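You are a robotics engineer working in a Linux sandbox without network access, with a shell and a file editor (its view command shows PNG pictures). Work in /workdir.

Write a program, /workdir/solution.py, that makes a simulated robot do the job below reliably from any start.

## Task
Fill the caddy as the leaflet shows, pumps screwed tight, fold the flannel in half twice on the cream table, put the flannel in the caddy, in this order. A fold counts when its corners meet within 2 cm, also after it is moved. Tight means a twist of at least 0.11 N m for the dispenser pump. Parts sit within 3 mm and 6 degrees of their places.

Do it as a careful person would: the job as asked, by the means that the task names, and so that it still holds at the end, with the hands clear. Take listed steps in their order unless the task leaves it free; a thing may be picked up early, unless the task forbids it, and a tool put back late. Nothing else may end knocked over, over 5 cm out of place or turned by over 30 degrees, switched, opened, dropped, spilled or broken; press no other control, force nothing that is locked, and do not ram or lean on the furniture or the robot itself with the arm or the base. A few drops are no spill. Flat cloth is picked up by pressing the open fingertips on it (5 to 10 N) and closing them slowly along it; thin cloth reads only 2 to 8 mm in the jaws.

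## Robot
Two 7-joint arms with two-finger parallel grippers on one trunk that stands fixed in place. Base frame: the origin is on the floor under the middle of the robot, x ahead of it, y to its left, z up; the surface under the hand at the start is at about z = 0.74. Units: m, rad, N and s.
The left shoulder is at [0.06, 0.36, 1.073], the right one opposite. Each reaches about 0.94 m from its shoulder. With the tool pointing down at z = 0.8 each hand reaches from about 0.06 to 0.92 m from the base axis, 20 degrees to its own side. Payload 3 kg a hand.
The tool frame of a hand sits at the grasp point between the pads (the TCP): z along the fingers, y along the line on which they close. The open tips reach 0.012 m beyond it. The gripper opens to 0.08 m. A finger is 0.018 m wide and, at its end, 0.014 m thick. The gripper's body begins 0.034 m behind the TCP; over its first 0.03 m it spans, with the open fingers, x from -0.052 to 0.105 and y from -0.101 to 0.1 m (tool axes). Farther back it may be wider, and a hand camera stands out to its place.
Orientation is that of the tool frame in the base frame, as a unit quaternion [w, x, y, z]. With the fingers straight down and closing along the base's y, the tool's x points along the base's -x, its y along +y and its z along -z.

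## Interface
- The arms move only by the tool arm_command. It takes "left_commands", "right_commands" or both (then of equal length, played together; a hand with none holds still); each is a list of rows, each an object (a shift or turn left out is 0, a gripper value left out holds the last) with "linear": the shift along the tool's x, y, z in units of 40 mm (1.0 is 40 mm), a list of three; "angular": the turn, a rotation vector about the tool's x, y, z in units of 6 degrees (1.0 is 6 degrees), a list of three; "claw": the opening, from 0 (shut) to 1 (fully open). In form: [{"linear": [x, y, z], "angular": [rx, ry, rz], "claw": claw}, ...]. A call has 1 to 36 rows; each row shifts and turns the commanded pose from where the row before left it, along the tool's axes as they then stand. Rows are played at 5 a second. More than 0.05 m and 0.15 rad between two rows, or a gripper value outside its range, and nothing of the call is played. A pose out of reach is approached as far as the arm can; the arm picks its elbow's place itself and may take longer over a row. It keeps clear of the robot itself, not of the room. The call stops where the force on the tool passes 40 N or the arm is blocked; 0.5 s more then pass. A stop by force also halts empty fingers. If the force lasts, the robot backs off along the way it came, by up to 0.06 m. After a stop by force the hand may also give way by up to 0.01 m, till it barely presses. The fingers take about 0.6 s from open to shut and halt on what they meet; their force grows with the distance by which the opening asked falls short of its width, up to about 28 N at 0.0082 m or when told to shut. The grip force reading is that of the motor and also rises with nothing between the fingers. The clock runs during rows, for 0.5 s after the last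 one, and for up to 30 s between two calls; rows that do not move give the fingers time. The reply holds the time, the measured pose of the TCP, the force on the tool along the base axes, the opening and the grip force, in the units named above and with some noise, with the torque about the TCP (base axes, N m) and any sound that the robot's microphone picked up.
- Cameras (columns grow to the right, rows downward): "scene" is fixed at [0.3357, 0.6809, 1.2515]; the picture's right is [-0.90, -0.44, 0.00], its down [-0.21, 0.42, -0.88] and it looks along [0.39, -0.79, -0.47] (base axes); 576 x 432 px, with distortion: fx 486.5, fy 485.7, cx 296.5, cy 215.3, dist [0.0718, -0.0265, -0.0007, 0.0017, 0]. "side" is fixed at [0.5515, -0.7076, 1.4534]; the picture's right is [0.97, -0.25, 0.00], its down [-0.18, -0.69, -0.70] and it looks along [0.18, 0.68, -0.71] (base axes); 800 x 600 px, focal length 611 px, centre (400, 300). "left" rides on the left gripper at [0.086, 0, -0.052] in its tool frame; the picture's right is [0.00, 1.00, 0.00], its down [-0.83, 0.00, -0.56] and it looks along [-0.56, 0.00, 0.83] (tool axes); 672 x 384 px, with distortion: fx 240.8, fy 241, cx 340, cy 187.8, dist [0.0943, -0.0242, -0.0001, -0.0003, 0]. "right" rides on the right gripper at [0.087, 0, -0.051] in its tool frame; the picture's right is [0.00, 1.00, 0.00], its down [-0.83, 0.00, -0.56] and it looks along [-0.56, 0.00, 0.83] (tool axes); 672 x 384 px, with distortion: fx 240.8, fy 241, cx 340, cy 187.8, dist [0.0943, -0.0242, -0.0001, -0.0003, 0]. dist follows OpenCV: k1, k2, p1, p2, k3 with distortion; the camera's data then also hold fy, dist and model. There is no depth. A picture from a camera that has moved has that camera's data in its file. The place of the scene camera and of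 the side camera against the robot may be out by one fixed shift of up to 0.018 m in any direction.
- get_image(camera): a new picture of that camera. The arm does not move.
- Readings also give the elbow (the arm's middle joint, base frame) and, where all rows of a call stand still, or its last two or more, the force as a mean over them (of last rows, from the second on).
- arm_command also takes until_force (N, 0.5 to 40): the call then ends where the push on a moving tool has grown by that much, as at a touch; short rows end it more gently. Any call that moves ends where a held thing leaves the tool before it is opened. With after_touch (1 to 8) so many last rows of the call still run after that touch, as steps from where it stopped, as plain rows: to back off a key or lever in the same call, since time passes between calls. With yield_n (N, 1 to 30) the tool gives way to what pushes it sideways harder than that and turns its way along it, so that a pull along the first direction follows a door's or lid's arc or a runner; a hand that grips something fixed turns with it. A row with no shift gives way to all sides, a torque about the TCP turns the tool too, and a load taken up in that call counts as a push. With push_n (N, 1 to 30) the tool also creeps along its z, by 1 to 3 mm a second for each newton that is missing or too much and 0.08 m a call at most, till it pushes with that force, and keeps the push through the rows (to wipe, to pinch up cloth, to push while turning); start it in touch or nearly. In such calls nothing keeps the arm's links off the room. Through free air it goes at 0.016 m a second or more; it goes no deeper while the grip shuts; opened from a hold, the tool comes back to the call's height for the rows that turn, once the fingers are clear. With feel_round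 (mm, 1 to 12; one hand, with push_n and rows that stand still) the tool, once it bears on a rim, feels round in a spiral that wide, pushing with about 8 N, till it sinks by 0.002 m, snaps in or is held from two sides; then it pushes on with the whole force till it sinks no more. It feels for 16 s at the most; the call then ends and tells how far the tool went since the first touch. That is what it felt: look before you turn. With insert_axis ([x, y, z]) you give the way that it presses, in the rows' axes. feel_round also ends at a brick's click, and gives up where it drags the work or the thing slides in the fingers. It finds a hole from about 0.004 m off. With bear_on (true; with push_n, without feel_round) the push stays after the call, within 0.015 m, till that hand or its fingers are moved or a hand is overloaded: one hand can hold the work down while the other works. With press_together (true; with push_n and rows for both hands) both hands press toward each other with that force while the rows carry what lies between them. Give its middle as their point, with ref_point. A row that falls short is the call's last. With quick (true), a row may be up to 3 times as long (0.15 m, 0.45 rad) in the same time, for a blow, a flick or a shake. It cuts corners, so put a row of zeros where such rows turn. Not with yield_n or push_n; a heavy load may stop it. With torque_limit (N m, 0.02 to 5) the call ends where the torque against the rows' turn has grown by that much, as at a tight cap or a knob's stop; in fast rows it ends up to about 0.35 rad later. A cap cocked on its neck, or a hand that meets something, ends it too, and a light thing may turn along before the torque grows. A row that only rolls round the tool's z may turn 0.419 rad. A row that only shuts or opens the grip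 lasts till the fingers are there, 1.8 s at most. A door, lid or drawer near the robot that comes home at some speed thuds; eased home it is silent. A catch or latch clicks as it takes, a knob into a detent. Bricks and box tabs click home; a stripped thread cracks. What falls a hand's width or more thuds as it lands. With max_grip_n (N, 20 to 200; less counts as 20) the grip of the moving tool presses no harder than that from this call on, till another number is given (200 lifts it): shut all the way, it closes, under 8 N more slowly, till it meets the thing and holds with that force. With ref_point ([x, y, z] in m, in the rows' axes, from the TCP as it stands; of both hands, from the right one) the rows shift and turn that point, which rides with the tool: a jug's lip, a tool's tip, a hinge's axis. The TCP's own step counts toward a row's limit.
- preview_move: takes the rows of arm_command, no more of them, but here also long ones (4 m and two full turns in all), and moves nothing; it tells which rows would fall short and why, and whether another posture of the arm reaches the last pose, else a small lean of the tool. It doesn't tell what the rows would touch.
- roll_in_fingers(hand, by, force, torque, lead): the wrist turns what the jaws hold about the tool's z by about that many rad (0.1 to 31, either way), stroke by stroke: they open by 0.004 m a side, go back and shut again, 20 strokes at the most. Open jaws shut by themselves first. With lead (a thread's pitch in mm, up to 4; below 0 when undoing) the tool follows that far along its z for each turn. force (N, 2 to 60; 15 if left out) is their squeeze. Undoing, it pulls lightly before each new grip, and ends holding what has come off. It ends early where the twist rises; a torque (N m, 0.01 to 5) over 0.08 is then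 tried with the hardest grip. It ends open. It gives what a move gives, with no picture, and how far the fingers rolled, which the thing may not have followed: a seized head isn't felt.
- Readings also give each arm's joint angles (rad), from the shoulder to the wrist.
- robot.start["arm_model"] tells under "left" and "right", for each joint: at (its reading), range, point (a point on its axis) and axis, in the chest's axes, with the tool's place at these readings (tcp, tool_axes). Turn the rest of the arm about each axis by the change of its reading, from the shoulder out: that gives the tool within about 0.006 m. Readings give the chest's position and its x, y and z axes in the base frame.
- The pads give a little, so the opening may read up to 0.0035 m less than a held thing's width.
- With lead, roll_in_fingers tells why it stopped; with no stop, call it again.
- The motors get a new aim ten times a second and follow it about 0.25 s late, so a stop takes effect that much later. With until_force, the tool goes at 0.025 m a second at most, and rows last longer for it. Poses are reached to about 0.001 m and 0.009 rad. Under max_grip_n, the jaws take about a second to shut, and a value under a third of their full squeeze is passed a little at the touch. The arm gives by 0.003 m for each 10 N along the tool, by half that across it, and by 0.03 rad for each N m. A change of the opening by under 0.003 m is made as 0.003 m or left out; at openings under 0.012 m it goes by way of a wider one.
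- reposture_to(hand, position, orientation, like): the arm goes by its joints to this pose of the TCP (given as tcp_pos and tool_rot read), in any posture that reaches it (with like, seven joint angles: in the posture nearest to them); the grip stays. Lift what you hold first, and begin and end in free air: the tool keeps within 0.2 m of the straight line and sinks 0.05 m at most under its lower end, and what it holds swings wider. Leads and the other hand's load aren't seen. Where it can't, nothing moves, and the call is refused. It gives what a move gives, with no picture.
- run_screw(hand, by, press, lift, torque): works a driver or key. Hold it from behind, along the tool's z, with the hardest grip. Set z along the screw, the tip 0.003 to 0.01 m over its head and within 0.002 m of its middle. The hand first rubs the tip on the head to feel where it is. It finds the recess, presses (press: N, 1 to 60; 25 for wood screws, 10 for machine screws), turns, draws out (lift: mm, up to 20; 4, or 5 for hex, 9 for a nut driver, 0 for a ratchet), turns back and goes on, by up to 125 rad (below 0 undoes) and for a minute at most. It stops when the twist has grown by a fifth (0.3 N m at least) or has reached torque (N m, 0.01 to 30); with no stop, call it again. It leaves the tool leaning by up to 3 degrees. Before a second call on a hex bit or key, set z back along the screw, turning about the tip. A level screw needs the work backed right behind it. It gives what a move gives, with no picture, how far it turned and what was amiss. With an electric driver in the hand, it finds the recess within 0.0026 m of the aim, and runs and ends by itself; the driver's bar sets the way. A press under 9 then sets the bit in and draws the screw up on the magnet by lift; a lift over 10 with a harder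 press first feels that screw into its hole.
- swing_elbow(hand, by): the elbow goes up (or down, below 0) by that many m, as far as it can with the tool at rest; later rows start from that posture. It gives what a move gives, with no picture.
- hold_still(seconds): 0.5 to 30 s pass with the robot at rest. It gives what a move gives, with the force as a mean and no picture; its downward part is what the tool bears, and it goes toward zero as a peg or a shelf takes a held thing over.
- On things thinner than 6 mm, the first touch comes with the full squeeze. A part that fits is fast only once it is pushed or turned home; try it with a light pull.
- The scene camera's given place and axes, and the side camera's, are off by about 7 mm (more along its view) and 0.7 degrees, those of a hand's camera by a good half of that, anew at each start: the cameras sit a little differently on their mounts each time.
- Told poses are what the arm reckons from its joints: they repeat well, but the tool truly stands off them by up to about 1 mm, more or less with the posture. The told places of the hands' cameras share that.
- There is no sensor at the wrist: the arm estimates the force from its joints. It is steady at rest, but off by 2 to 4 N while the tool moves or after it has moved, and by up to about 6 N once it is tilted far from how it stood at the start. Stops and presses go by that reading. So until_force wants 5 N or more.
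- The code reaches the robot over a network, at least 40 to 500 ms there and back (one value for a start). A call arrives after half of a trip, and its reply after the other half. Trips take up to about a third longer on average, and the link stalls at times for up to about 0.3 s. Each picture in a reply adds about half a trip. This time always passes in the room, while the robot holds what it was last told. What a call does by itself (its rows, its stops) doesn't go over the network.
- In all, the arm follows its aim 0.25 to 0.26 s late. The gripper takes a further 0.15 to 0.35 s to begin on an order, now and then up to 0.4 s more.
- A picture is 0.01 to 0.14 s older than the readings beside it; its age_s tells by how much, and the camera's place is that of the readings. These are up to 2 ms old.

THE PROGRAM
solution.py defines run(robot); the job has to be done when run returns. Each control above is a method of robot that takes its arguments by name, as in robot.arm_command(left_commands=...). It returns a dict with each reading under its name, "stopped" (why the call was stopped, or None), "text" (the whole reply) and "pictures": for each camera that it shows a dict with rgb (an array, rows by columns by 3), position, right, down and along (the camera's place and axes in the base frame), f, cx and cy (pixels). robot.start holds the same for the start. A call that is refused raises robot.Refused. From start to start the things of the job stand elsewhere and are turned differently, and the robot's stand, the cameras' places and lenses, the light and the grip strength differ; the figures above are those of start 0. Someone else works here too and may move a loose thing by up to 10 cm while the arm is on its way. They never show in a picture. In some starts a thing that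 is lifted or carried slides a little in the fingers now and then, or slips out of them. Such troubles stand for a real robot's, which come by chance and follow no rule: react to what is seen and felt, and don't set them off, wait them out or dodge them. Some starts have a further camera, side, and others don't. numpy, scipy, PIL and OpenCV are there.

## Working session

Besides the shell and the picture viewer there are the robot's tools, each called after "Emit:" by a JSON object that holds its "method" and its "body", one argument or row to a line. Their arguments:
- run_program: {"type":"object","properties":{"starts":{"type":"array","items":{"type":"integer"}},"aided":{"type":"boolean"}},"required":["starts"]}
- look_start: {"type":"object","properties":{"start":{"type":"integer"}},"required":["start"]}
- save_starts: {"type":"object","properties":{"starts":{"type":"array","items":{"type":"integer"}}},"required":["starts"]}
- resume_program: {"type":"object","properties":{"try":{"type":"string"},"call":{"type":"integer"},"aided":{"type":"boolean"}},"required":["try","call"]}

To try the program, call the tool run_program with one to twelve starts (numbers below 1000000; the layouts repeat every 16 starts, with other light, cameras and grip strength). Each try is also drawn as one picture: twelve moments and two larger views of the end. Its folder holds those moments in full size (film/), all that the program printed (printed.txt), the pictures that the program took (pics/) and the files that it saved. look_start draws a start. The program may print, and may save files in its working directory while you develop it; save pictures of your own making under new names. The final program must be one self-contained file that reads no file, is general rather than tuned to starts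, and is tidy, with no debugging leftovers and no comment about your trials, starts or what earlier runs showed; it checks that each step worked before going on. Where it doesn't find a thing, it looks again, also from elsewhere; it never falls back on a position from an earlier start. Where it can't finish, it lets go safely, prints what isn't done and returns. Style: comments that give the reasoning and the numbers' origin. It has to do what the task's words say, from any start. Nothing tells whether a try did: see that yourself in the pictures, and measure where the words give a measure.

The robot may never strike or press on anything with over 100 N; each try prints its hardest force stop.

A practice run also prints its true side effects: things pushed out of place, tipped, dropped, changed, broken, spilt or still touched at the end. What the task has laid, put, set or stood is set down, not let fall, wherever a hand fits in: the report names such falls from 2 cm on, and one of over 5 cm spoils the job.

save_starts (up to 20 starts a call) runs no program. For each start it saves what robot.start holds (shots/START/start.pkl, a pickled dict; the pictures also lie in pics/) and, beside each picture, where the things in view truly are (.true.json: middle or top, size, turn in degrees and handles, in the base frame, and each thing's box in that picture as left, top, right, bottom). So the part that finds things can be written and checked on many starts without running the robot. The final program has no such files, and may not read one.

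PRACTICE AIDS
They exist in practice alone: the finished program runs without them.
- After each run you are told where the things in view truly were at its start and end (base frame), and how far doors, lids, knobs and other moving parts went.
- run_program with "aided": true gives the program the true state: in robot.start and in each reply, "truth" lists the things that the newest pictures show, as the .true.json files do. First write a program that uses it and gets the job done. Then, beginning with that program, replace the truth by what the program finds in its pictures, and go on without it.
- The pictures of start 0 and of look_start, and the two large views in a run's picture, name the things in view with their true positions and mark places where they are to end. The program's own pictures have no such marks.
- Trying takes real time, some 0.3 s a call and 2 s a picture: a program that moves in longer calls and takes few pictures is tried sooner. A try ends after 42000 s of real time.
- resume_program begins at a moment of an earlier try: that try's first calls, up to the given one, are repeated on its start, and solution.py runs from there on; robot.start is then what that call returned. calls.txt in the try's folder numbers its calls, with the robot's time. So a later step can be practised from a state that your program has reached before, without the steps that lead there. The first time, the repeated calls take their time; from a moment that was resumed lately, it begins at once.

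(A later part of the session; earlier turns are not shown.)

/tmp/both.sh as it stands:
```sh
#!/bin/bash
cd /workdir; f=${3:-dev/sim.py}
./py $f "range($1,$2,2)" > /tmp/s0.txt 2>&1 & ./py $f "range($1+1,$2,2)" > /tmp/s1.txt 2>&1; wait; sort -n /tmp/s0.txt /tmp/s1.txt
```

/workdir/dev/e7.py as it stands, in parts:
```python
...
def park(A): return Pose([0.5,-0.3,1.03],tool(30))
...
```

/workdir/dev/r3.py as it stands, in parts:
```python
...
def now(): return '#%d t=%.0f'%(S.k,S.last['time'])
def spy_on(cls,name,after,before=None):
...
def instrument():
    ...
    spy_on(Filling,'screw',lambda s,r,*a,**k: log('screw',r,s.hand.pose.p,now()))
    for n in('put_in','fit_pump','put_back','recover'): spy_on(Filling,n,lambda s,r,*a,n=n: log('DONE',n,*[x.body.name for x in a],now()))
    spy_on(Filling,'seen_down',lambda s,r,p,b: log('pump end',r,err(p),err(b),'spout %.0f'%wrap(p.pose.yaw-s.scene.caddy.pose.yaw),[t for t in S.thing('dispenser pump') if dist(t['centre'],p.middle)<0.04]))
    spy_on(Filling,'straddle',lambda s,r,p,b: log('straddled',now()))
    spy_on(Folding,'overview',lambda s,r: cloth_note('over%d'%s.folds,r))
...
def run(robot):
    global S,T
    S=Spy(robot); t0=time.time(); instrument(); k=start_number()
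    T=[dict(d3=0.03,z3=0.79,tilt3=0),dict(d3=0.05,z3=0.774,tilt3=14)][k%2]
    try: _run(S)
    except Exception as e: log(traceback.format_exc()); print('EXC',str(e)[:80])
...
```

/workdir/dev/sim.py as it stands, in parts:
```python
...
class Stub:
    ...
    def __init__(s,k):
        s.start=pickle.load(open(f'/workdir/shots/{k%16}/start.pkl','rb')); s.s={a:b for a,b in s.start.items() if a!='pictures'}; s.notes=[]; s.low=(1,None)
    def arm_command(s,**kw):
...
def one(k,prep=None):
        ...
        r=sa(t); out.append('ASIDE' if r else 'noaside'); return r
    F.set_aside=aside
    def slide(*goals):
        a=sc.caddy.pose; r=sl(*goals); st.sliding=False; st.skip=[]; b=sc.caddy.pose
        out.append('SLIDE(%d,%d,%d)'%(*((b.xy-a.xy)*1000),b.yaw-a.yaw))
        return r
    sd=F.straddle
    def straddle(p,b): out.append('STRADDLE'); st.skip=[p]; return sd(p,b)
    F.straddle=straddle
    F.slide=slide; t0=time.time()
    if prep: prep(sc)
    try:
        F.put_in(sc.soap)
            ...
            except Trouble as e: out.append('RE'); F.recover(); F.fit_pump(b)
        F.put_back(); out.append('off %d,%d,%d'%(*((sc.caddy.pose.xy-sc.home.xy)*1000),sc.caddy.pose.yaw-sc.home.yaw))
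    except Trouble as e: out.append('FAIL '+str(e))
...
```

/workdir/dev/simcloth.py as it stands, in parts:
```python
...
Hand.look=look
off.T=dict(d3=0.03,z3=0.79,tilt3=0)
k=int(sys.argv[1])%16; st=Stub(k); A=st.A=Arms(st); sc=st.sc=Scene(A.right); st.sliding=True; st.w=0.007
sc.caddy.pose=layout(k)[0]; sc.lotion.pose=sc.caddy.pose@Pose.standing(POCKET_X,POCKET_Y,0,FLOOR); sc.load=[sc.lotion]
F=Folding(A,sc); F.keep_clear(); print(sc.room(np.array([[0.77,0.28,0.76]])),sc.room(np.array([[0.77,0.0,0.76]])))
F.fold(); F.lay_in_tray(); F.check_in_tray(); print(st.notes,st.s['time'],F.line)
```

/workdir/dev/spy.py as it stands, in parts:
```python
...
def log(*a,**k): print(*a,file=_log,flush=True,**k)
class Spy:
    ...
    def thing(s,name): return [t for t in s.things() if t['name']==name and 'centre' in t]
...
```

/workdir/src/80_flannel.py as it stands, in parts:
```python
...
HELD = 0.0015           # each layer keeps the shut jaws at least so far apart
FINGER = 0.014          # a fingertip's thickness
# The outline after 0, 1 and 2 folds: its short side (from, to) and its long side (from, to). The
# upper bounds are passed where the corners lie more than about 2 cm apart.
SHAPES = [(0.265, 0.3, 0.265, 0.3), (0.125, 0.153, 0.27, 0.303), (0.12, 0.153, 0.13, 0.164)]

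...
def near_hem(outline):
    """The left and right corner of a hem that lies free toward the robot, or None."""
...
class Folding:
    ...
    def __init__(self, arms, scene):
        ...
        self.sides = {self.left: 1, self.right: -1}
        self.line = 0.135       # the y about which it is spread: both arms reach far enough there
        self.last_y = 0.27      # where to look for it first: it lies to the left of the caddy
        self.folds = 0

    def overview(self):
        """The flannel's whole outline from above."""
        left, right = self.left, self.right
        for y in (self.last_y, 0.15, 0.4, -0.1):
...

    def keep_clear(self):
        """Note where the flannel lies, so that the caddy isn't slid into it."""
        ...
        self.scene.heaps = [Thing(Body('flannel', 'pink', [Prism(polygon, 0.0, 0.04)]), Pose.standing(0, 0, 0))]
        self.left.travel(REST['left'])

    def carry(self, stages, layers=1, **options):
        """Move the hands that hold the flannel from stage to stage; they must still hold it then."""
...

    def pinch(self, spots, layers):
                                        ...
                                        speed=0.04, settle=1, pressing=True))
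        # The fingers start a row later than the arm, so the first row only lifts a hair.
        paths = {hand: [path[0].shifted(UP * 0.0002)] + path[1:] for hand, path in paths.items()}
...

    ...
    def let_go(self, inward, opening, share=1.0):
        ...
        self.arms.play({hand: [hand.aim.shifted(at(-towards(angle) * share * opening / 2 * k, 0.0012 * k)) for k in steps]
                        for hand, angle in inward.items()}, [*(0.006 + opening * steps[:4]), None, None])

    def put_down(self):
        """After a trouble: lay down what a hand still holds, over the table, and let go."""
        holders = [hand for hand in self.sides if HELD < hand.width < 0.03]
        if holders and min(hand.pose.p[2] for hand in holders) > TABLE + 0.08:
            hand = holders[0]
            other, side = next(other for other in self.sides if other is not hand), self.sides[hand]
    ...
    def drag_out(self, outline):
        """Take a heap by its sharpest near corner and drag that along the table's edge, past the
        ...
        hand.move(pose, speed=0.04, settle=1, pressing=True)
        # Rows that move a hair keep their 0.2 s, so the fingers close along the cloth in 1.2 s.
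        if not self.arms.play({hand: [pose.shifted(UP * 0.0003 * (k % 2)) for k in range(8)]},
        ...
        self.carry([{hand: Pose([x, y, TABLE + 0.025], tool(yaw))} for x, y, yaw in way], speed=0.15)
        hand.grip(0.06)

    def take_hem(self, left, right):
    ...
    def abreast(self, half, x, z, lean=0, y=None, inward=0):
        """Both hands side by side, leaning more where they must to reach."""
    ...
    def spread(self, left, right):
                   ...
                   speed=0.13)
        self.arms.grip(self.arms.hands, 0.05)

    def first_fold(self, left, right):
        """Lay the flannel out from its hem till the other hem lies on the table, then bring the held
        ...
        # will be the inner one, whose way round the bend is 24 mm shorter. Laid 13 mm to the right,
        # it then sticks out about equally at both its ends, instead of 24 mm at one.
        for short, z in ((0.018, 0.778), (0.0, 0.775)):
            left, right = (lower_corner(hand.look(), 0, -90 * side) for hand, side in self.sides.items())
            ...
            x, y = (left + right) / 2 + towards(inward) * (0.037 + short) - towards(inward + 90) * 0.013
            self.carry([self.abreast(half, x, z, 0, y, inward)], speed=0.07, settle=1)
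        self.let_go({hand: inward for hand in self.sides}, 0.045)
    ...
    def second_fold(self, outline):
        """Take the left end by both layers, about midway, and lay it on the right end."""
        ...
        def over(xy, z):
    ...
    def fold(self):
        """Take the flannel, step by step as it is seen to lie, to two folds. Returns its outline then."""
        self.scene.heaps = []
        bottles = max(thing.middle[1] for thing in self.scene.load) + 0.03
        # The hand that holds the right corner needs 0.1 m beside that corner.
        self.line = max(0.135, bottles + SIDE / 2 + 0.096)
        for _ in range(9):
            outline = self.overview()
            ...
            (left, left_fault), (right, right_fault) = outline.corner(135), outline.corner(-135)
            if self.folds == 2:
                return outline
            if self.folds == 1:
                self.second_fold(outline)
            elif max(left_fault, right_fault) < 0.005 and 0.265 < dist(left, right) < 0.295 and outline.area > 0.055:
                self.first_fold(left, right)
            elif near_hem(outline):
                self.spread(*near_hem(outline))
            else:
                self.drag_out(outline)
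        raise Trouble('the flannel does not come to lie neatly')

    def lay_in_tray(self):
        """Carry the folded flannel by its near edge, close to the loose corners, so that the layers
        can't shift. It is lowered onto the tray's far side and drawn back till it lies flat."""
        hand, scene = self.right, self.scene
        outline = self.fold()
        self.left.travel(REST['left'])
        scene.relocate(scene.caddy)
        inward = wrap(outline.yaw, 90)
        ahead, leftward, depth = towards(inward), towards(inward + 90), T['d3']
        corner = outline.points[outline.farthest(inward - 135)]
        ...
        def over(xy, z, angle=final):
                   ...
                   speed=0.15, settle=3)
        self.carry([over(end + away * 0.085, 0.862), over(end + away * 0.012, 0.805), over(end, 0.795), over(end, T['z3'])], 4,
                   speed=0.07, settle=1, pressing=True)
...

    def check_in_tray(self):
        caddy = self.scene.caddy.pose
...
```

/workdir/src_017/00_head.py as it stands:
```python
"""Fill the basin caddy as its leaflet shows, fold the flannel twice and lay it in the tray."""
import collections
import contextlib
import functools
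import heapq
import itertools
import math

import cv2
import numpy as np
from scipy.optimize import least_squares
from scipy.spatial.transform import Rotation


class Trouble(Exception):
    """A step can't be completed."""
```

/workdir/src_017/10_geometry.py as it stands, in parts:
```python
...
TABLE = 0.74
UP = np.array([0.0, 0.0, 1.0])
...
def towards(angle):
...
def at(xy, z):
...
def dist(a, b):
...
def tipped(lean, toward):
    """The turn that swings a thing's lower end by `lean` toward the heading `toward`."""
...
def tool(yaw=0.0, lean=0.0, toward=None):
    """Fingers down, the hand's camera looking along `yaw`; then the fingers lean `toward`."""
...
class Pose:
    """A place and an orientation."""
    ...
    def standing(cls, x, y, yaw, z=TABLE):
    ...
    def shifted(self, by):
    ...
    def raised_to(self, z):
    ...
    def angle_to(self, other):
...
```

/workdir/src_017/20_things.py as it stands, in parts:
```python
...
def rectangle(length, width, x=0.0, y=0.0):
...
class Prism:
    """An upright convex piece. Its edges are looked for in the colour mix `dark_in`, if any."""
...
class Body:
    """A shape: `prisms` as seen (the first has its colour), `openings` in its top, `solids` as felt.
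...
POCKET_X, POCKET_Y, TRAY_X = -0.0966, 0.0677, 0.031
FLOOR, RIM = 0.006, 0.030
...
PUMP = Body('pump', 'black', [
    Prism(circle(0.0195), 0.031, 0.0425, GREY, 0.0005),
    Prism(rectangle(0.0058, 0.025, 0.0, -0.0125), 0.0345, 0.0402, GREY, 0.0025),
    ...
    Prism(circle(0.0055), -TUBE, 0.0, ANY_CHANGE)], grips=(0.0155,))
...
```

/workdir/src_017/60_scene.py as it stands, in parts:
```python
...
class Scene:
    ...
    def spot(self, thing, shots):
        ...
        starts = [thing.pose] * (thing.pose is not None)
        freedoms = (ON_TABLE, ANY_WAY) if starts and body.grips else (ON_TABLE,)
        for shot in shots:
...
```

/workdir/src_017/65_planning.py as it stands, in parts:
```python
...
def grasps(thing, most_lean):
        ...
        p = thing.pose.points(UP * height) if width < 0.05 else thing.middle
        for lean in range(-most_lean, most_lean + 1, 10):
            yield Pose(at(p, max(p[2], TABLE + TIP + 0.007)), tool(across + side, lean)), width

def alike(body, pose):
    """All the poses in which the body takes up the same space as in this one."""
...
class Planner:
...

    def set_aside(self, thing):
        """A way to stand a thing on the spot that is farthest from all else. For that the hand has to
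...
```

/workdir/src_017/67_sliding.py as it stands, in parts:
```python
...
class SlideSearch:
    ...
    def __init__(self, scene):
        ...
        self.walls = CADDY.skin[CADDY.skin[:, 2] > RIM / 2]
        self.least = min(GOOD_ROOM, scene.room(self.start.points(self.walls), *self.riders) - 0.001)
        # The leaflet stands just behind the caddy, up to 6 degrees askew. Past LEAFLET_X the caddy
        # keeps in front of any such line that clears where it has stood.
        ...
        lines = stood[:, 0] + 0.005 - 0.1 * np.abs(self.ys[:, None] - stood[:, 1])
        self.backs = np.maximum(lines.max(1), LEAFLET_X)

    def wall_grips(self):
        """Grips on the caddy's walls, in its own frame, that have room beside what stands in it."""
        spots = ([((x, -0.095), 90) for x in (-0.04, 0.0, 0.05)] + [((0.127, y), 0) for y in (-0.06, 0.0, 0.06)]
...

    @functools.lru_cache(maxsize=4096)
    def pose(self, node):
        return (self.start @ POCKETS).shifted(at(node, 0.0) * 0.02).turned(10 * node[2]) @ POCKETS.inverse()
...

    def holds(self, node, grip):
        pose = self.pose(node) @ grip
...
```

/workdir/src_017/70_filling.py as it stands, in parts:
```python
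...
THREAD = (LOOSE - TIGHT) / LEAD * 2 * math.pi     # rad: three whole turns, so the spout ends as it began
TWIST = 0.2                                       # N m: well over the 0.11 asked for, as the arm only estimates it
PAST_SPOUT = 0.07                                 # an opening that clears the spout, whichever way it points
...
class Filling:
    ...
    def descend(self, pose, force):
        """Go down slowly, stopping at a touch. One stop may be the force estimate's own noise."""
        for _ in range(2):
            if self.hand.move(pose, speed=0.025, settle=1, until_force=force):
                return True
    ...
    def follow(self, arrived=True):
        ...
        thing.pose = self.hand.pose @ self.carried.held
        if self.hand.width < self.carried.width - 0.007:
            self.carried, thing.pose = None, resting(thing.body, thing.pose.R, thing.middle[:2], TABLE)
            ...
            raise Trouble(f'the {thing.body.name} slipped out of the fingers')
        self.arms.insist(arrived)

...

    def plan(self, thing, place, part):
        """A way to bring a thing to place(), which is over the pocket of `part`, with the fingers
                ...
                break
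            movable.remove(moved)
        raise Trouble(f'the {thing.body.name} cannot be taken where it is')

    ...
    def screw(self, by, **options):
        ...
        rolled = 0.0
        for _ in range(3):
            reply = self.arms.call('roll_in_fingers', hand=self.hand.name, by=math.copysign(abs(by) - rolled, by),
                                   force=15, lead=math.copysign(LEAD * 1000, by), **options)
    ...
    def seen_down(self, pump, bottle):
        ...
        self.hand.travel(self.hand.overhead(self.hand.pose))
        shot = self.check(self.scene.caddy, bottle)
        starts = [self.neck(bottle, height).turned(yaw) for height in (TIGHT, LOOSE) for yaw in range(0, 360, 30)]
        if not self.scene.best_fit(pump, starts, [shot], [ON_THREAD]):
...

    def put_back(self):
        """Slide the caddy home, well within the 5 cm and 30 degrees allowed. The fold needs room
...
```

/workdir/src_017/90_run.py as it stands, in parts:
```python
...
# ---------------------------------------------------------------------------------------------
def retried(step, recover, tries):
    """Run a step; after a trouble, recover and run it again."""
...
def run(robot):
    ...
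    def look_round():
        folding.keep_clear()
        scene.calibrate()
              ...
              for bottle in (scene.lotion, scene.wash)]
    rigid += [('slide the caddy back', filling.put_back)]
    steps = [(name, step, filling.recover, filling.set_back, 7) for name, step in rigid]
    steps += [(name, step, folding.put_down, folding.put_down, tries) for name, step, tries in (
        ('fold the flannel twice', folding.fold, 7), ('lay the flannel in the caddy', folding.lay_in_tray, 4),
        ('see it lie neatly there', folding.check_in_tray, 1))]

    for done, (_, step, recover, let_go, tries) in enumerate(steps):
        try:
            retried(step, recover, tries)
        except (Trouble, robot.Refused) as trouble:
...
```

```bash
cd /workdir; cp -r src src_019; cat > /tmp/ed1.py <<'EOF'
import re
def sub(f,a,b,n=1):
    s=open('/workdir/src/'+f).read(); assert s.count(a)>=1,(f,a); assert n!=1 or s.count(a)==1,(f,a,s.count(a)); open('/workdir/src/'+f,'w').write(s.replace(a,b))
def cut(f,a,b,new):
    s=open('/workdir/src/'+f).read(); i=s.index(a); j=s.index(b,i) if b else len(s); open('/workdir/src/'+f,'w').write(s[:i]+new+s[j:])
EOF
cat > /tmp/e.py <<'EOF'
exec(open('/tmp/ed1.py').read())
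# retried moves to the head
cut('90_run.py','def retried','def run','')
sub('00_head.py','''    """A step can't be completed."""
''','''    """A step can't be completed."""


def retried(step, recover, tries):
    """Run a step; after a trouble, recover and run it again."""
    for attempt in range(tries):
        try:
            if attempt:
                recover()
            return step()
        except Trouble as trouble:
            if attempt == tries - 1:
                raise
            print('Trying again:', trouble)
''')
# scene
sub('60_scene.py',"if starts and body.grips else (ON_TABLE,)","if starts and body.grips and thing not in self.load else (ON_TABLE,)")
# sliding limits
cut('67_sliding.py','    @functools.lru_cache(maxsize=4096)\n    def free','    def holds','''    def overstep(self, pose):
        """How far the caddy passes each bound there: the leaflet, the table's edge, the search's range, a thing."""
        points, home = pose.points(self.walls), self.scene.home
        return np.array([(points[:, 0] - np.interp(points[:, 1], self.ys, self.backs)).max(),
                         TOP[0] - 0.02 - points[:, 0].min(), abs(pose.p[1] - home.p[1] - 0.06) - 0.22,
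                         math.radians(pose.angle_to(home) - 65) * 0.1, GOOD_ROOM - self.scene.room(points, *self.riders)])

    @functools.lru_cache(maxsize=4096)
    def free(self, node):
        return np.all(self.overstep(self.pose(node)) < self.leeway)

''')
sub('67_sliding.py',"        self.least = min(GOOD_ROOM, scene.room(self.start.points(self.walls), *self.riders) - 0.001)\n","")
sub('67_sliding.py',"        self.backs = np.maximum(lines.max(1), LEAFLET_X)\n","""        self.backs = np.maximum(lines.max(1), LEAFLET_X)
        # A bound that it has passed already must not keep it from setting off.
        self.leeway = np.maximum(self.overstep(self.start) + 0.001, 0.0)
""")
# filling
sub('70_filling.py',"TWIST = 0.2                                       # N m: well over the 0.11 asked for, as the arm only estimates it",
 "TWIST = 0.16                                      # N m: well over the 0.11 asked for; 0.2 may turn the whole caddy")
cut('70_filling.py',"        if self.hand.width < self.carried.width - 0.007:","        self.arms.insist(arrived)",'''        if self.hand.width < self.carried.width - 0.007 or 'left the tool' in (self.arms.stopped or ''):
            self.release(resting(thing.body, thing.pose.R, thing.middle[:2], TABLE))
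            self.doubts.update(self.scene.loose())
            raise Trouble(f'the {thing.body.name} slipped out of the fingers')
''')
sub('70_filling.py',"        shot = self.check(self.scene.caddy, bottle)\n        starts","        shot = retried(lambda: self.check(self.scene.caddy, bottle), self.recover, 2)\n        starts")
cut('70_filling.py',"    def put_back(self):",None,'''    def park(self, penalty):
        """Slide the caddy to where penalty(pose) is low, and if it can be, to well within the 5 cm and
        30 degrees that it may end from its first place. It stays if it stands well enough."""
        home = self.scene.home

        def cost(pose):
            off, turned = dist(pose.p, home.p), pose.angle_to(home)
            return penalty(pose) + 3 * off + turned / 150 + 10 * max(off - 0.03, 0.0) + (off > 0.04 or turned > 18)

        self.scene.relocate(self.scene.caddy)
        for _ in range(4):
            if all(self.slide(*leg) for leg in next(SlideSearch(self.scene).routes(cost))):
                break

    def make_room(self):
        """The hand that holds the flannel's right corner needs 0.13 m beside it, and a bottle 0.035 m."""
        self.park(lambda pose: 50 * max(0.0, *(pose.points([POCKET_X, y, 0.0])[1] + 0.165 for y in self.pockets.values())))

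    def put_back(self):
        """The flannel is best let go with the tray in upright reach, and is taken beside the near bottle."""
        def penalty(pose):
            beyond = dist(pose.points([TRAY_X, 0.0, 0.0])[:2], self.hand.shoulder[:2]) - UPRIGHT_REACH
            return 12 * max(beyond, 0.0) + 12 * max(pose.points([POCKET_X, -POCKET_Y, 0.0])[1] + 0.11, 0.0)

        self.park(penalty)
        caddy, home = self.scene.caddy.pose, self.scene.home
        if dist(caddy.p, home.p) > 0.048 or caddy.angle_to(home) > 28:
            print('The caddy could not be slid all the way back.')


''')
EOF
python3 /tmp/e.py
```

```text
(no output)
```

```bash
cd /workdir; cat > /tmp/e.py <<'EOF'
exec(open('/tmp/ed1.py').read())
cut('70_filling.py',"    def park(self, penalty):",None,'''    def park(self, pockets, most_y):
        """Slide the caddy till these pockets lie to the right of most_y, unless it stands well enough.
        If it can be, it stays well within the 5 cm and 30 degrees allowed, with its tray in upright reach."""
        home = self.scene.home

        def penalty(pose):
            intrusion = max(pose.points([POCKET_X, y, 0.0])[1] for y in pockets) - most_y
            beyond = dist(pose.points([TRAY_X, 0.0, 0.0])[:2], self.hand.shoulder[:2]) - UPRIGHT_REACH
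            off, turned = dist(pose.p, home.p), pose.angle_to(home)
            return (np.maximum([intrusion, beyond, off - 0.03], 0.0) @ [20 * len(pockets) ** 2, 12, 10]
                    + 3 * off + turned / 150 + (off > 0.04 or turned > 18))

        for _ in range(4):
            if all(self.slide(*leg) for leg in next(SlideSearch(self.scene).routes(penalty))):
                break

    def make_room(self):
        """The flannel's right corners come to y = 0. The hand there needs 0.13 m beside them, a bottle 0.035 m."""
        self.park((-POCKET_Y, POCKET_Y), -0.165)

    def put_back(self):
        """The folded flannel is taken farther left, and only the near bottle can be in the way of that."""
        self.park((-POCKET_Y,), -0.11)
        caddy, home = self.scene.caddy.pose, self.scene.home
        if dist(caddy.p, home.p) > 0.048 or caddy.angle_to(home) > 28:
            print('The caddy could not be slid all the way back.')


''')
sub('70_filling.py',"def park(self, pockets, most_y):","def park(self, pockets, most_y, weight):")
sub('70_filling.py',"[20 * len(pockets) ** 2, 12, 10]","[weight, 12, 10]")
sub('70_filling.py',"POCKET_Y), -0.165)","POCKET_Y), -0.165, 100)")
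sub('70_filling.py',"POCKET_Y,), -0.11)","POCKET_Y,), -0.11, 15)")
# grasps
cut('65_planning.py',"        for lean in range(-most_lean","def alike",'''        levels = [max(p[2], TABLE + TIP + 0.007)]
        if body is not PUMP and not thing.upright:
            # Taken by the top of its sides, it leaves the fingertips above the caddy's rim.
            levels.append(max(levels[0], thing.pose.points(body.prisms[0].corners)[:, 2].max() - 0.005))
        for z, lean in itertools.product(levels, range(-most_lean, most_lean + 1, 10)):
            yield Pose(at(p, z), tool(across + side, lean)), width


''')
s=open('/workdir/src/65_planning.py').read().rstrip('\n')+'''

    def drag(self, thing):
        """The shortest stroke (from, to) of the shut fingertips on a fallen thing's top that draws it
        to where it can be set aside, or None."""
        body, start = thing.body, thing.pose
        axis = start.points(np.linspace(body.corners[:, 2].min(), body.corners[:, 2].max(), 20)[:, None] * UP)
        thickest = body.prisms[4 if body is PUMP else 0].corners
        top = at(start.points(thickest).mean(0), start.points(thickest)[:, 2].max() + TIP)
        least = min(self.scene.room(axis, thing), 0.01) - 0.001
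        for length, angle in itertools.product((0.03, 0.06, 0.09), range(0, 360, 30)):
            shift = at(towards(angle) * length, 0.0)
            if (top + shift)[0] < TOP[0] + 0.03 or any(self.scene.room(axis + shift * share, thing) < least
                                                       for share in np.linspace(0, 1, 19)):
                continue
            poses = (Pose(top, tool(yaw, lean, self.hand.outward(top))) for lean in (0, 20, 40) for yaw in range(-90, 151, 30))
            pose = next((pose for pose in poses if all(self.room_at(pose.shifted(shift * share), 0.0, thing) > LEAST_ROOM
                                                       for share in (0, 0.5, 1))), None)
            thing.pose = start.shifted(shift)
            helps = pose and self.set_aside(thing)
            thing.pose = start
            if helps:
                return pose, pose.shifted(shift)
        return None


'''
open('/workdir/src/65_planning.py','w').write(s)
cut('70_filling.py',"    def set_aside(self, thing):","    def plan(self",'''    def drag(self, thing):
        """Draw a fallen thing out from where the fingers can't get round it. Tells whether there was a way."""
        stroke = None if thing.upright else self.planner.drag(thing)
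        if stroke:
            self.hand.travel(stroke[0].shifted(UP * HOVER), 0.0)
            self.check(thing)
            self.doubts.update((self.scene.caddy, thing))
            self.descend(stroke[0].shifted(-UP * 0.008), 6)
            self.hand.move(stroke[1].raised_to(self.hand.pose.p[2]), speed=0.04, push_n=7)
            self.recover()
        return stroke is not None

    def set_aside(self, thing):
        """Move a loose part to a free spot, where it can be taken from any side, or at least toward that."""
        plan = self.planner.set_aside(thing)
        if plan:
            self.move_to(thing, plan, lambda: plan.goal, [], 0.0)
            self.release(plan.goal)
            self.recover()
        return plan is not None or self.drag(thing)

''')
sub('70_filling.py',"            movable.remove(moved)\n","            movable = [other for other in movable if other is not moved or not other.upright]\n")
sub('70_filling.py',"        for _ in range(2):\n            if not part.upright:","        for _ in range(3):\n            if not part.upright:")
# folding
F='80_flannel.py'
sub(F,"FINGER = 0.014          # a fingertip's thickness\n","""FINGER = 0.014          # a fingertip's thickness
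LINE = 0.135            # the y about which the flannel is spread: both arms reach far enough there
CARRY_AT = 0.058        # the folded flannel is carried by its near edge, so far from the loose corners
""")
sub(F,"        self.line = 0.135       # the y about which it is spread: both arms reach far enough there\n","")
sub(F,"        self.folds = 0\n\n    def overview","        self.folds = 0\n        self.holders = []       # the hands that have shut on it\n        self.history = []       # where its middle lay before each step\n\n    def overview")
cut(F,"        bottles = max(","        for _ in range(9)","")
sub(F,"self.line","LINE",0)
sub(F,"        # The fingers start a row later","        self.holders = list(spots)\n        # The fingers start a row later")
sub(F,'''[*(0.006 + opening * steps[:4]), None, None])
''','''[*(0.006 + opening * steps[:4]), None, None])
        self.holders = []

    def open_up(self, opening):
        self.arms.grip(self.holders, opening)
        self.holders = []
''')
sub(F,"        holders = [hand for hand in self.sides if HELD < hand.width < 0.03]\n","        holders, self.holders = [hand for hand in self.holders if hand.width > HELD], []\n")
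sub(F,"        # Rows that move a hair keep","        self.holders = [hand]\n        # Rows that move a hair keep")
sub(F,"        hand.grip(0.06)\n","        self.open_up(0.06)\n")
sub(F,"        self.arms.grip(self.arms.hands, 0.05)\n","        self.open_up(0.05)\n")
sub(F,"it then sticks out about equally at both its ends, instead of 24 mm at one.\n","""it then sticks out about equally at both its ends, instead of 24 mm at one. That shift turns
        # the hem by 2.7 degrees, so the hands turn back by as much.
""")
sub(F,"self.abreast(half, x, z, 0, y, inward)], speed=0.07","self.abreast(half, x, z, 0, y, inward - 2.7)], speed=0.07")
cut(F,"            if self.folds == 2:\n                return outline","    def lay_in_tray",'''            if self.folds == 2:
                return outline
            # What has failed twice on the flannel as it lies would fail again; dragging lays it anew.
            self.history.append(outline.middle)
            if len(self.history) > 2 and np.ptp(self.history[-3:], axis=0).max() < 0.002:
                self.drag_out(outline)
            elif self.folds == 1:
                self.second_fold(outline)
            elif max(left_fault, right_fault) < 0.005 and 0.265 < dist(left, right) < 0.295 and outline.area > 0.055:
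                self.first_fold(left, right)
            elif near_hem(outline):
                self.spread(*near_hem(outline))
            else:
                self.drag_out(outline)
        raise Trouble('the flannel does not come to lie neatly')

''')
cut(F,"    def keep_clear(self):","    def carry(self",'''    def keep_clear(self, outline):
        """Note where the flannel lies, so that the caddy isn't slid into it, and take the left hand away."""
        polygon = cv2.boxPoints(cv2.minAreaRect(outline.points.astype(np.float32))).astype(float)
        self.scene.heaps = [Thing(Body('flannel', 'pink', [Prism(polygon, 0.0, 0.04)]), Pose.standing(0, 0, 0))]
        self.left.travel(REST['left'])

''')
sub(F,"        self.scene.heaps = []\n","")
sub(F,"            if self.folds == 2:\n                return outline","            if self.folds == 2:\n                self.keep_clear(outline)\n                return outline")
sub(F,"        self.left.travel(REST['left'])\n        scene.relocate(scene.caddy)\n","        scene.relocate(scene.caddy)\n")
sub(F,"towards(inward + 90), T['d3']","towards(inward + 90), CARRY_AT")
cut(F,"        self.carry([over(end + away * 0.085, 0.862)","    def check_in_tray",'''        self.carry([over(end + away * 0.085, 0.862), over(end + away * 0.012, 0.805), over(end, 0.795), over(end, 0.774)], 4,
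                   speed=0.07, settle=1, pressing=True)
        self.open_in_tray(final)
        hand.move(hand.aim.shifted(UP * 0.06), speed=0.08)

    def open_in_tray(self, inward):
        """The inner fingertip stays put on the cloth, so that no layer springs back. The hand tips as
        it opens and so lifts the outer finger over the rim; where it can't reach for that, it rises."""
        hand, shares = self.right, np.linspace(0, 1, 9)
        widths = hand.width + (0.07 - hand.width) * shares
        tips = [np.array([0.0, -width / 2, TIP]) for width in widths]
        for lean in range(14, -1, -2):
            turns = [tipped(lean * share, inward + 180) @ hand.aim.R for share in shares]
            path = [Pose(hand.aim.points(tips[0]) - R @ tip, R) for R, tip in zip(turns, tips)]
            if hand.stretch(path[-1]) < 0.697:
                break
        rise = max(TABLE + RIM + 0.003 - path[-1].points([0.0, widths[-1] / 2, TIP])[2], 0.0)
        path = [pose.shifted(UP * (0.0002 + rise * share)) for pose, share in zip(path, shares)]
        self.arms.play({hand: path + path[-1:]}, [*widths[1:], None, None], pressing=True)
        self.holders = []

''')
R='90_run.py'
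sub(R,"folding.keep_clear()","folding.keep_clear(folding.overview())")
cut(R,"    rigid += [('slide the caddy back'","    for done,",'''    steps = [(name, step, filling.recover, filling.set_back, 7) for name, step in rigid]
    steps += [('make room beside the caddy', filling.make_room, filling.recover, filling.set_back, 4),
              ('fold the flannel twice', folding.fold, folding.put_down, folding.put_down, 7),
              ('slide the caddy back', filling.put_back, filling.recover, filling.set_back, 4),
              ('lay the flannel in the caddy', folding.lay_in_tray, folding.put_down, folding.put_down, 4),
              ('see it lie neatly there', folding.check_in_tray, folding.put_down, folding.put_down, 1)]

''')
EOF
python3 /tmp/e.py
python3 - <<'EOF'
s=open('/workdir/dev/sim.py').read()
s=s.replace("""F.put_back(); out.append(""","""F.make_room(); out.append('ROOM %.3f'%max(F.pocket(b).p[1] for b in F.pockets)); sc.heaps=[Thing(Body('f','pink',[Prism(rectangle(0.145,0.15),0,0.04)]),Pose.standing(0.715,0.07,0))]
        F.put_back(); out.append('near %.3f tray %.3f'%(F.pocket(sc.wash).p[1],dist(sc.caddy.pose.points([TRAY_X,0,0])[:2],A.right.shoulder[:2]))); out.append(""")
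open('/workdir/dev/sim.py','w').write(s)
EOF
/tmp/both.sh 0 16 | sed 's/ .*STRADDLE / /' | cut -c1-250
```

```text
0 SLIDE(13,-37,-29) ROOM -0.179 near -0.191 tray 0.744 off -23,-20,10 low 3.4 [] t146 cpu8
1 SLIDE(89,-17,29) SLIDE(15,-33,10) ROOM -0.171 near -0.234 tray 0.773 off -20,0,0 low 3.5 [] t171 cpu9
2 SLIDE(96,-1,10) ROOM -0.175 SLIDE(7,46,-20) near -0.112 tray 0.765 off 0,0,0 low 3.5 [] t172 cpu20
3 SLIDE(99,-140,0) ROOM -0.173 SLIDE(40,40,0) near -0.133 tray 0.756 off -19,-19,0 low 3.5 [] t177 cpu13
4 SLIDE(0,59,0) SLIDE(46,-4,-19) ROOM -0.210 near -0.210 tray 0.770 off -20,19,0 low 3.4 [] t169 cpu13
5 SLIDE(136,-120,9) ROOM -0.151 near -0.158 tray 0.762 off 0,-39,0 low 3.5 [] t161 cpu12
6 SLIDE(76,-140,10) SLIDE(63,20,-9) ROOM -0.156 near -0.156 tray 0.761 off -3,-23,10 low 3.4 [] t165 cpu16
7 SLIDE(120,60,0) SLIDE(0,-199,0) ROOM -0.168 SLIDE(0,40,0) near -0.128 tray 0.744 off -19,-19,0 low 3.4 [] t177 cpu15
8 SLIDE(63,-179,-10) SLIDE(103,-16,-9) ROOM -0.174 near -0.174 tray 0.765 off -20,20,0 low 3.4 [] t189 cpu17
9 SLIDE(49,-134,-19) ROOM -0.214 near -0.249 tray 0.767 off -20,0,0 low 3.4 [] t150 cpu8
10 SLIDE(96,-120,9) ROOM -0.175 SLIDE(0,80,0) near -0.102 tray 0.742 off -3,-20,10 low 3.5 [] t168 cpu14
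11 SLIDE(23,-23,-10) SLIDE(26,61,-20) ROOM -0.169 near -0.169 tray 0.762 off -23,-4,10 low 3.4 [] t165 cpu20
12 SLIDE(133,-24,20) ROOM -0.166 SLIDE(-8,31,-29) near -0.117 tray 0.753 off -19,-20,0 low 3.4 [] t175 cpu27
13 SLIDE(64,-126,-10) ROOM -0.177 near -0.219 tray 0.756 off -23,3,10 low 3.4 [] t163 cpu12
14 SLIDE(50,-3,-30) ROOM -0.242 near -0.242 tray 0.768 off -3,-4,10 low 3.0 [] t153 cpu13
15 SLIDE(160,40,0) SLIDE(0,-200,0) ROOM -0.191 near -0.191 tray 0.766 off -20,0,0 low 3.4 [] t195 cpu21
```

```bash
cd /workdir; sed -i 's/-0.165, 100)/-0.165, 300)/' src/70_filling.py
python3 - <<'EOF'
s=open('/workdir/dev/sim.py').read()
s=s.replace("""    F.set_aside=aside
""","""    F.set_aside=aside
    pd=F.planner.drag
    def drag(t):
        r=pd(t)
        if r:
            sh=r[1].p-r[0].p; out.append('DRAG(%d,%d)'%tuple(sh[:2]*1000)); rec=F.recover
            def once(): t.pose=t.pose.shifted(sh); F.recover=rec; rec()
            F.recover=once; st.skip=[t]
        return r
    F.planner.drag=drag
""")
s=s.replace("        F.make_room();","        if os.environ.get('SHORT'): raise Trouble('ok')\n        F.make_room();")
open('/workdir/dev/sim.py','w').write(s)
EOF
SHORT=1 timeout 560 /tmp/both.sh 0 32 dev/simfall.py | sed 's/STRADDLE //g; s/SLIDE([^)]*)/S/g; s/FAIL ok//' | cut -c1-200
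```

```text
                                                                           ^^^
                                                                           ^^^
                                                                       ~~~~~~~~^^^^^^
                                ~~~^^^^^^^^^^^
                                ~~~^^^^^^^^^^^
                               ~~~~~~~~~^^^^^^^
                               ~~~~~~~~~^^^^^^^
                     ~~~~~~~~~^^^^^^^^^^^^^^^^^^^^^^^^^^^^^^^^^^^^^^^^^^^^^^^^^^^^^^^^
                     ~~~~~~~~~^^^^^^^^^^^^^^^^^^^^^^^^^^^^^^^^^^^^^^^^^^^^^^^^^^^^^^^^
           ~~~~~~~~~^^^^^^^^^^^^^^^^^^^^^^^^^^^^^^^^^^^^^^^^^^^^^^^^^^^^^^^^^^^^^^^
           ~~~~~~~~~^^^^^^^^^^^^^^^^^^^^^^^^^^^^^^^^^^^^^^^^^^^^^^^^^^^^^^^^^^^^^^^
           ~~~~~~~~~~~~~~^^^^^^^^^^^^^^^^^^^^^^^^^^
           ~~~~~~~~~~~~~~^^^^^^^^^^^^^^^^^^^^^^^^^^
    F.put_in(sc.soap)
    for k in eval(sys.argv[1]): one(k,prep(k))
    for k in eval(sys.argv[1]): one(k,prep(k))
    for part in (sc.lotion,sc.wash) if first else (sc.wash,sc.lotion): F.put_in(part)
    if 'claw' in r: s.s[h+'_grip_width']=r['claw']*.08 if r['claw']>0 else s.w
    if 'claw' in r: s.s[h+'_grip_width']=r['claw']*.08 if r['claw']>0 else s.w
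    r=sa(t); out.append('ASIDE' if r else 'noaside'); return r
    r=sa(t); out.append('ASIDE' if r else 'noaside'); return r
    reply = getattr(self.robot, control)(**arguments)
    reply = getattr(self.robot, control)(**arguments)
    return plan is not None or self.drag(thing)
    return plan is not None or self.drag(thing)
    return self.arms.move({self: poses}, **options)
    return self.arms.move({self: poses}, **options)
    return self.play(paths, [opening] * len(next(iter(paths.values()))), **options)
    return self.play(paths, [opening] * len(next(iter(paths.values()))), **options)
    self.arms.insist(self.move(*self.route(up, over), pose, opening=opening, settle=1))
    self.arms.insist(self.move(*self.route(up, over), pose, opening=opening, settle=1))
    self.call('arm_command', **commands, **options)
    self.call('arm_command', **commands, **options)
    self.hand.travel(stroke[0].shifted(UP * HOVER), 0.0)
    self.hand.travel(stroke[0].shifted(UP * HOVER), 0.0)
    self.set_aside(part)
    self.set_aside(part)
    ~~~~~~~~^^^^^^^^^
    ~~~~~~~~~^^^^^^^^^^^^^^^^^^^^^^^^^^^^^^^^^^^^^^
    ~~~~~~~~~^^^^^^^^^^^^^^^^^^^^^^^^^^^^^^^^^^^^^^
    ~~~~~~~~~~~~~~^^^^^^
    ~~~~~~~~~~~~~~^^^^^^
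    ~~~~~~~~~~~~~~~~^^^^^^^^^^^^^^^^^^^^^^^^^^^^^^^^^^^^
    ~~~~~~~~~~~~~~~~^^^^^^^^^^^^^^^^^^^^^^^^^^^^^^^^^^^^
  File "/workdir/dev/sim.py", line 30, in arm_command
  File "/workdir/dev/sim.py", line 30, in arm_command
  File "/workdir/dev/sim.py", line 58, in aside
  File "/workdir/dev/sim.py", line 58, in aside
  File "/workdir/dev/sim.py", line 79, in one
  File "/workdir/dev/sim.py", line 81, in one
  File "/workdir/dev/simfall.py", line 16, in <module>
  File "/workdir/dev/simfall.py", line 16, in <module>
  File "/workdir/src/50_motion.py", line 102, in travel
  File "/workdir/src/50_motion.py", line 102, in travel
  File "/workdir/src/50_motion.py", line 122, in call
  File "/workdir/src/50_motion.py", line 122, in call
  File "/workdir/src/50_motion.py", line 145, in play
  File "/workdir/src/50_motion.py", line 145, in play
  File "/workdir/src/50_motion.py", line 163, in move
  File "/workdir/src/50_motion.py", line 163, in move
  File "/workdir/src/50_motion.py", line 81, in move
  File "/workdir/src/50_motion.py", line 81, in move
  File "/workdir/src/70_filling.py", line 185, in drag
  File "/workdir/src/70_filling.py", line 185, in drag
  File "/workdir/src/70_filling.py", line 200, in set_aside
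  File "/workdir/src/70_filling.py", line 200, in set_aside
  File "/workdir/src/70_filling.py", line 241, in put_in
  File "/workdir/src/70_filling.py", line 241, in put_in
0    fallen soap [ 0.85 -0.02] top 138 
AttributeError: 'Stub' object has no attribute 'w'
AttributeError: 'Stub' object has no attribute 'w'
Traceback (most recent call last):
Traceback (most recent call last):
1    fallen hand wash [ 0.72 -0.12] top 0 
1 wash 0/-19 ASIDE wash 39/57 ASIDE wash 0/0 tion 10/-73 S S pump 0/23 pump 0/29  low 3.5 [] t162 cpu6
3    fallen pump [ 0.64 -0.23] top 78 
3 S S pump 0/-18 pump 0/66 ASIDE pump 50/61  low 2.0 [] t108 cpu7
5    fallen hand wash [ 0.66 -0.05] top 74 
```

```bash
cd /workdir; sed -i 's/s.notes=\[\]; s.low=(1,None)/s.notes=[]; s.low=(1,None); s.w=0.0/' dev/sim.py; sed -i 's/F.recover=once; st.skip=\[t\]/F.recover=once; st.skip=[t]; st.w=0.0/' dev/sim.py
SHORT=1 timeout 570 /tmp/both.sh 0 48 dev/simfall.py >/dev/null; cat /tmp/s0.txt /tmp/s1.txt | sed 's/STRADDLE //g; s/SLIDE([^)]*)/S/g; s/FAIL ok//' | paste - - | sort -n | cut -c1-220
```

```text
0    fallen soap [ 0.85 -0.02] top 138 	0 DRAG(-25,14) ASIDE soap 29/22 ASIDE soap 59/-88 ASIDE soap 9/-90 wash 0/-14 S S tion 0/-90 pump 0/2 pump 0/8  low 3.4 [] t195 cpu12
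1    fallen hand wash [ 0.72 -0.12] top 0 	1 wash 0/-19 ASIDE wash 39/57 ASIDE wash 0/0 tion 10/-73 S S pump 0/23 pump 0/29  low 3.5 [] t162 cpu5
2    fallen hand lotion [ 0.66 -0.16] top 108 	2 tion 59/86 ASIDE S tion 0/0 pump 0/16 pump 0/22  low 3.5 [] t111 cpu5
3    fallen pump [ 0.64 -0.23] top 78 	3 S S pump 0/-18 pump 0/66 ASIDE pump 50/61  low 2.0 [] t108 cpu7
4    fallen soap [ 0.87 -0.09] top -48 	4 soap 29/23 ASIDE soap 60/118 ASIDE soap 0/0 wash 0/-94 S tion 0/-71 pump 0/0 pump 0/6  low 3.4 [] t174 cpu9
5    fallen hand wash [ 0.66 -0.05] top 74 	5 DRAG(25,15) ASIDE wash 0/45 ASIDE wash 60/-57 ASIDE wash 0/-45 S tion 0/-74 pump 0/21 pump 0/27  low 3.5 [] t173 cpu11
6    fallen hand lotion [ 0.85 -0.28] top -64 in	6 tion 30/111 ASIDE tion 59/117 ASIDE S tion 0/0 pump 0/6 pump 0/12  low 3.4 [] t138 cpu5
7    fallen pump [ 0.62 -0.09] top 158 	7 S S pump 0/1 pump 29/133  low 3.3 [] t103 cpu6
8    fallen soap [ 0.84 -0.01] top -47 	8 DRAG(-15,25) ASIDE soap 30/17 ASIDE soap 59/118 ASIDE S soap 0/0 wash 0/-106 tion 10/2 S pump 0/17 pump 0/22  low 3.3 [] t196 cpu18
9    fallen hand wash [ 0.87 -0.4 ] top -108 	9 DRAG(-30,0) ASIDE wash 0/77 ASIDE wash 60/117 ASIDE wash 0/0 S S tion 0/-19 pump 0/6 pump 0/11  low 3.5 [] t181 cpu13
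10    fallen hand lotion [ 0.66 -0.1 ] top 61 	10 tion 30/35 ASIDE S tion 0/0 pump 0/18 pump 0/24  low -1.8 [] t112 cpu4
11    fallen pump [ 0.86 -0.38] top 81 	11 S pump 0/7 DRAG(-25,15) ASIDE pump 9/82 ASIDE pump 49/61  low 0.6 [] t105 cpu2
12    fallen soap [ 0.64 -0.11] top 5 	12 soap 9/-108 ASIDE soap 49/-88 ASIDE S soap 0/0 wash 0/6 tion 9/31 S pump 0/6 pump 0/12  low -1.1 [] t181 cpu23
13    fallen hand wash [ 0.87 -0.01] top 163 	13 wash 59/138 ASIDE wash 19/0 S tion 0/11 pump 0/-4 pump 0/1  low 3.4 [] t145 cpu17
14    fallen hand lotion [ 0.74 -0.1 ] top -47 	14 tion 19/-65 ASIDE tion 39/-57 ASIDE S tion 0/-90 pump 0/21 pump 0/26  low 3.4 [] t130 cpu6
15    fallen pump [ 0.83 -0.03] top 9 	15 S S pump 0/5 pump 19/-14 ASIDE pump 50/61  low -0.4 [] t107 cpu6
16    fallen soap [ 0.83 -0.4 ] top 72 in	16 soap 60/-104 ASIDE soap 9/-89 wash 0/-6 S S S tion 0/-18 pump 0/18 pump 0/24  low 3.5 [] t184 cpu12
17    fallen hand wash [ 0.62 -0.09] top -124 	17 wash 29/31 ASIDE wash 0/0 S tion 0/-80 pump 0/2 pump 0/7  low 3.5 [] t139 cpu5
18    fallen hand lotion [ 0.65 -0.06] top -90 	18 tion 29/65 ASIDE S tion 0/0 pump 0/2 pump 0/7  low 3.4 [] t115 cpu3
19    fallen pump [ 0.63 -0.1 ] top 89 	19 S S pump 0/2 pump 50/66  low 3.4 [] t88 cpu4
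20    fallen soap [ 0.76 -0.04] top -129 	20 soap 0/-63 ASIDE soap 50/118 ASIDE soap 0/0 wash 0/-15 S S tion 0/-72 pump 0/21 pump 0/-3  low -1.1 [] t187 cpu14
21    fallen hand wash [ 0.68 -0.14] top 111 	21 wash 59/89 ASIDE wash 0/0 S tion 9/53 pump 0/0 pump 0/5  low 3.4 [] t132 cpu6
22    fallen hand lotion [ 0.66 -0.22] top 151 	22 tion 59/136 ASIDE S tion 0/0 pump 0/18 pump 0/-6  low 3.4 [] t120 cpu6
23    fallen pump [ 0.74 -0.02] top -84 	23 S pump 0/8 pump 0/-112 ASIDE pump 50/61  low 2.0 [] t100 cpu2
24    fallen soap [ 0.75 -0.02] top 164 	24 soap 60/136 ASIDE soap 19/-89 wash 0/6 S tion 0/0 pump 0/2 pump 0/7  low 3.4 [] t162 cpu11
25    fallen hand wash [ 0.79 -0.24] top -160 in	25 wash 0/11 ASIDE wash 59/117 ASIDE wash 0/0 S tion 0/-96 pump 0/26 pump 0/2  low 3.4 [] t162 cpu9
26    fallen hand lotion [ 0.69 -0.2 ] top -83 	26 tion 50/-94 ASIDE S tion 0/0 pump 0/8 pump 0/43  low 3.4 [] t112 cpu7
27    fallen pump [ 0.72 -0.08] top -95 	27 S pump 0/6 pump 19/60 ASIDE pump 50/121  low -0.4 [] t102 cpu2
28    fallen soap [ 0.84 -0.02] top -6 	28 DRAG(-15,25) ASIDE soap 39/149 ASIDE soap 60/118 ASIDE soap 10/-90 wash 0/-4 tion 0/-103 ASIDE S tion 0/0 pump 0/18 pump 0/-6  low 3.4 [('FAR', array([0.68, 0.03, 0.82]), 0.7, 5
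29    fallen hand wash [ 0.84 -0.3 ] top 26 in	29 wash 19/21 ASIDE wash 29/57 ASIDE wash 0/0 S S tion 0/-90 pump 0/2 pump 0/8  low -1.8 [] t165 cpu8
30    fallen hand lotion [ 0.65 -0.02] top 125 	30 tion 60/91 ASIDE tion 9/0 S S pump 0/23 pump 0/29  low 3.5 [] t124 cpu4
31    fallen pump [ 0.68 -0.02] top -83 	31 S pump 0/22 pump 9/66 ASIDE pump 49/121  low 0.6 [] t101 cpu3
32    fallen soap [ 0.81 -0.11] top 37 	32 soap 9/18 ASIDE soap 50/118 ASIDE soap 19/0 wash 0/57 S S tion 0/-21 pump 0/8 pump 0/13  low -1.1 [] t198 cpu20
33    fallen hand wash [ 0.67 -0.05] top 67 	33 wash 0/38 ASIDE wash 40/57 ASIDE wash 0/0 S tion 0/-71 pump 0/0 pump 0/6  low 3.4 [] t149 cpu6
34    fallen hand lotion [ 0.78 -0.41] top -23 	34 tion 0/-17 ASIDE tion 59/-57 ASIDE S tion 0/45 pump 0/21 pump 0/27  low 3.5 [] t133 cpu7
35    fallen pump [ 0.61 -0.13] top -174 	35 S S pump 0/12 DRAG(25,15) ASIDE pump 0/-16 ASIDE pump 49/121  low 2.0 [] t122 cpu8
36    fallen soap [ 0.84 -0.38] top -28 in	36 soap 0/-27 ASIDE soap 29/61 ASIDE soap 0/0 wash 0/-5 tion 10/-73 S S pump 0/23 pump 0/29  low 3.5 [] t185 cpu11
37    fallen hand wash [ 0.63 -0.11] top 102 	37 wash 59/74 ASIDE wash 0/0 S tion 0/2 pump 0/17 pump 0/22  low 3.5 [] t144 cpu13
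38    fallen hand lotion [ 0.66 -0.26] top 93 	38 tion 30/-99 ASIDE S tion 0/0 pump 0/6 pump 0/11  low 3.5 [] t112 cpu5
39    fallen pump [ 0.75 -0.08] top -65 	39 S pump 0/24 pump 40/92 ASIDE pump 50/91  low -1.0 [('FAR', array([ 0.78, -0.15,  0.9 ]), 0.701, 6)] t111 cpu3
40    fallen soap [ 0.71 -0.4 ] top -76 	40 noaside noaside noaside noaside tion 0/-74 ASIDE noaside wash 0/-8 ASIDE soap 29/17 ASIDE soap 50/-58 ASIDE soap 9/0 wash 0/0 S tion 0/0 pump 0/21 pump 0/27  low -1.1 [] t205 c
41    fallen hand wash [ 0.65 -0.14] top -30 	41 wash 39/-48 ASIDE wash 10/0 S tion 0/31 pump 0/6 pump 0/12  low 3.4 [] t143 cpu16
42    fallen hand lotion [ 0.7  -0.02] top -96 	42 tion 9/57 ASIDE tion 59/117 ASIDE S tion 0/0 pump 0/25 pump 0/1  low 3.4 [] t144 cpu9
43    fallen pump [ 0.65 -0.25] top -125 	43 S S S S S S S pump 0/-3 pump 0/42 ASIDE pump 50/121  low 2.0 [] t187 cpu4
44    fallen soap [ 0.66 -0.02] top -20 	44 soap 60/129 ASIDE soap 19/-90 wash 0/48 S S tion 0/-19 pump 0/6 pump 0/11  low 2.6 [] t169 cpu10
45    fallen hand wash [ 0.78 -0.06] top -126 	45 wash 29/32 ASIDE wash 0/0 S S S tion 0/-18 pump 0/18 pump 0/24  low 3.5 [] t162 cpu11
46    fallen hand lotion [ 0.81 -0.29] top -23 in	46 tion 9/-26 ASIDE tion 29/57 ASIDE S tion 0/0 pump 0/2 pump 0/7  low -1.8 [] t131 cpu5
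47    fallen pump [ 0.63 -0.01] top -98 	47 S pump 0/7 pump 0/49 ASIDE pump 50/121  low 2.0 [] t99 cpu2
```

```bash
cd /workdir; python3 - <<'EOF'
s=open('/workdir/dev/r3.py').read()
s=s.replace("global S,T","global S,CARRY_AT").replace("    T=[dict(d3=0.03,z3=0.79,tilt3=0),dict(d3=0.05,z3=0.774,tilt3=14)][k%2]\n","    CARRY_AT=[0.045,0.058,0.07][k%3]; log('CARRY_AT',CARRY_AT)\n")
s=s.replace("'put_back','recover'","'make_room','put_back','recover'")
s=s.replace("    spy_on(Filling,'straddle'","    spy_on(Filling,'drag',lambda s,r,t: log('dragged',r,t.body.name,now()))\n    spy_on(Filling,'straddle'")
open('/workdir/dev/r3.py','w').write(s)
s=open('/workdir/dev/simcloth.py').read()
s=s.replace("off.T=dict(d3=0.03,z3=0.79,tilt3=0)\n","").replace("F.keep_clear()","F.keep_clear(F.overview())").replace(",F.line","")
open('/workdir/dev/simcloth.py','w').write(s)
EOF
./py dev/simcloth.py 0 | tail -5; ./py dev/simcloth.py 4 | tail -2; cat src/[0-9]*.py dev/spy.py dev/r3.py > solution.py; python3 -m pyflakes solution.py 2>&1 | head
```

```text
fold2 pose diff [-0.8  52.86 -0.3 ] 0.3
fold2 pose diff [ -0.8  -12.89  -0.3 ] 0.3
dhr pose diff [-19.32  28.32   0.6 ] 89.8
end pose diff [-21.6   -6.05  31.92] 6.7
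[('FAR', array([0.66, 0.08, 0.77]), 0.578, 119), ('FAR', array([0.66, 0.05, 0.77]), 0.592, 124), ('FAR', array([0.66, 0.03, 0.77]), 0.607, 129), ('FAR', array([0.66, 0.03, 0.77]), 0.607, 129), ('FAR', array([0.66, 0.03, 0.81]), 0.602, 129), ('FAR', array([0.66, 0.03, 0.86]), 0.599, 129), ('FAR', array([0.66, 0.03, 0.9 ]), 0.6, 129), ('FAR', array([0.66, 0.03, 0.91]), 0.597, 121)] 142.60000000000005
end pose diff [-31.25   1.72  31.52] 4.0
[('FAR', array([0.66, 0.08, 0.77]), 0.578, 119), ('FAR', array([0.66, 0.05, 0.77]), 0.592, 124), ('FAR', array([0.66, 0.03, 0.77]), 0.608, 129), ('FAR', array([0.66, 0.03, 0.77]), 0.608, 129), ('FAR', array([0.66, 0.03, 0.81]), 0.602, 129), ('FAR', array([0.66, 0.03, 0.86]), 0.599, 129), ('FAR', array([0.66, 0.03, 0.9 ]), 0.6, 129), ('FAR', array([0.66, 0.03, 0.91]), 0.597, 121)] 143.20000000000005
python3.13: No module named pyflakes
```

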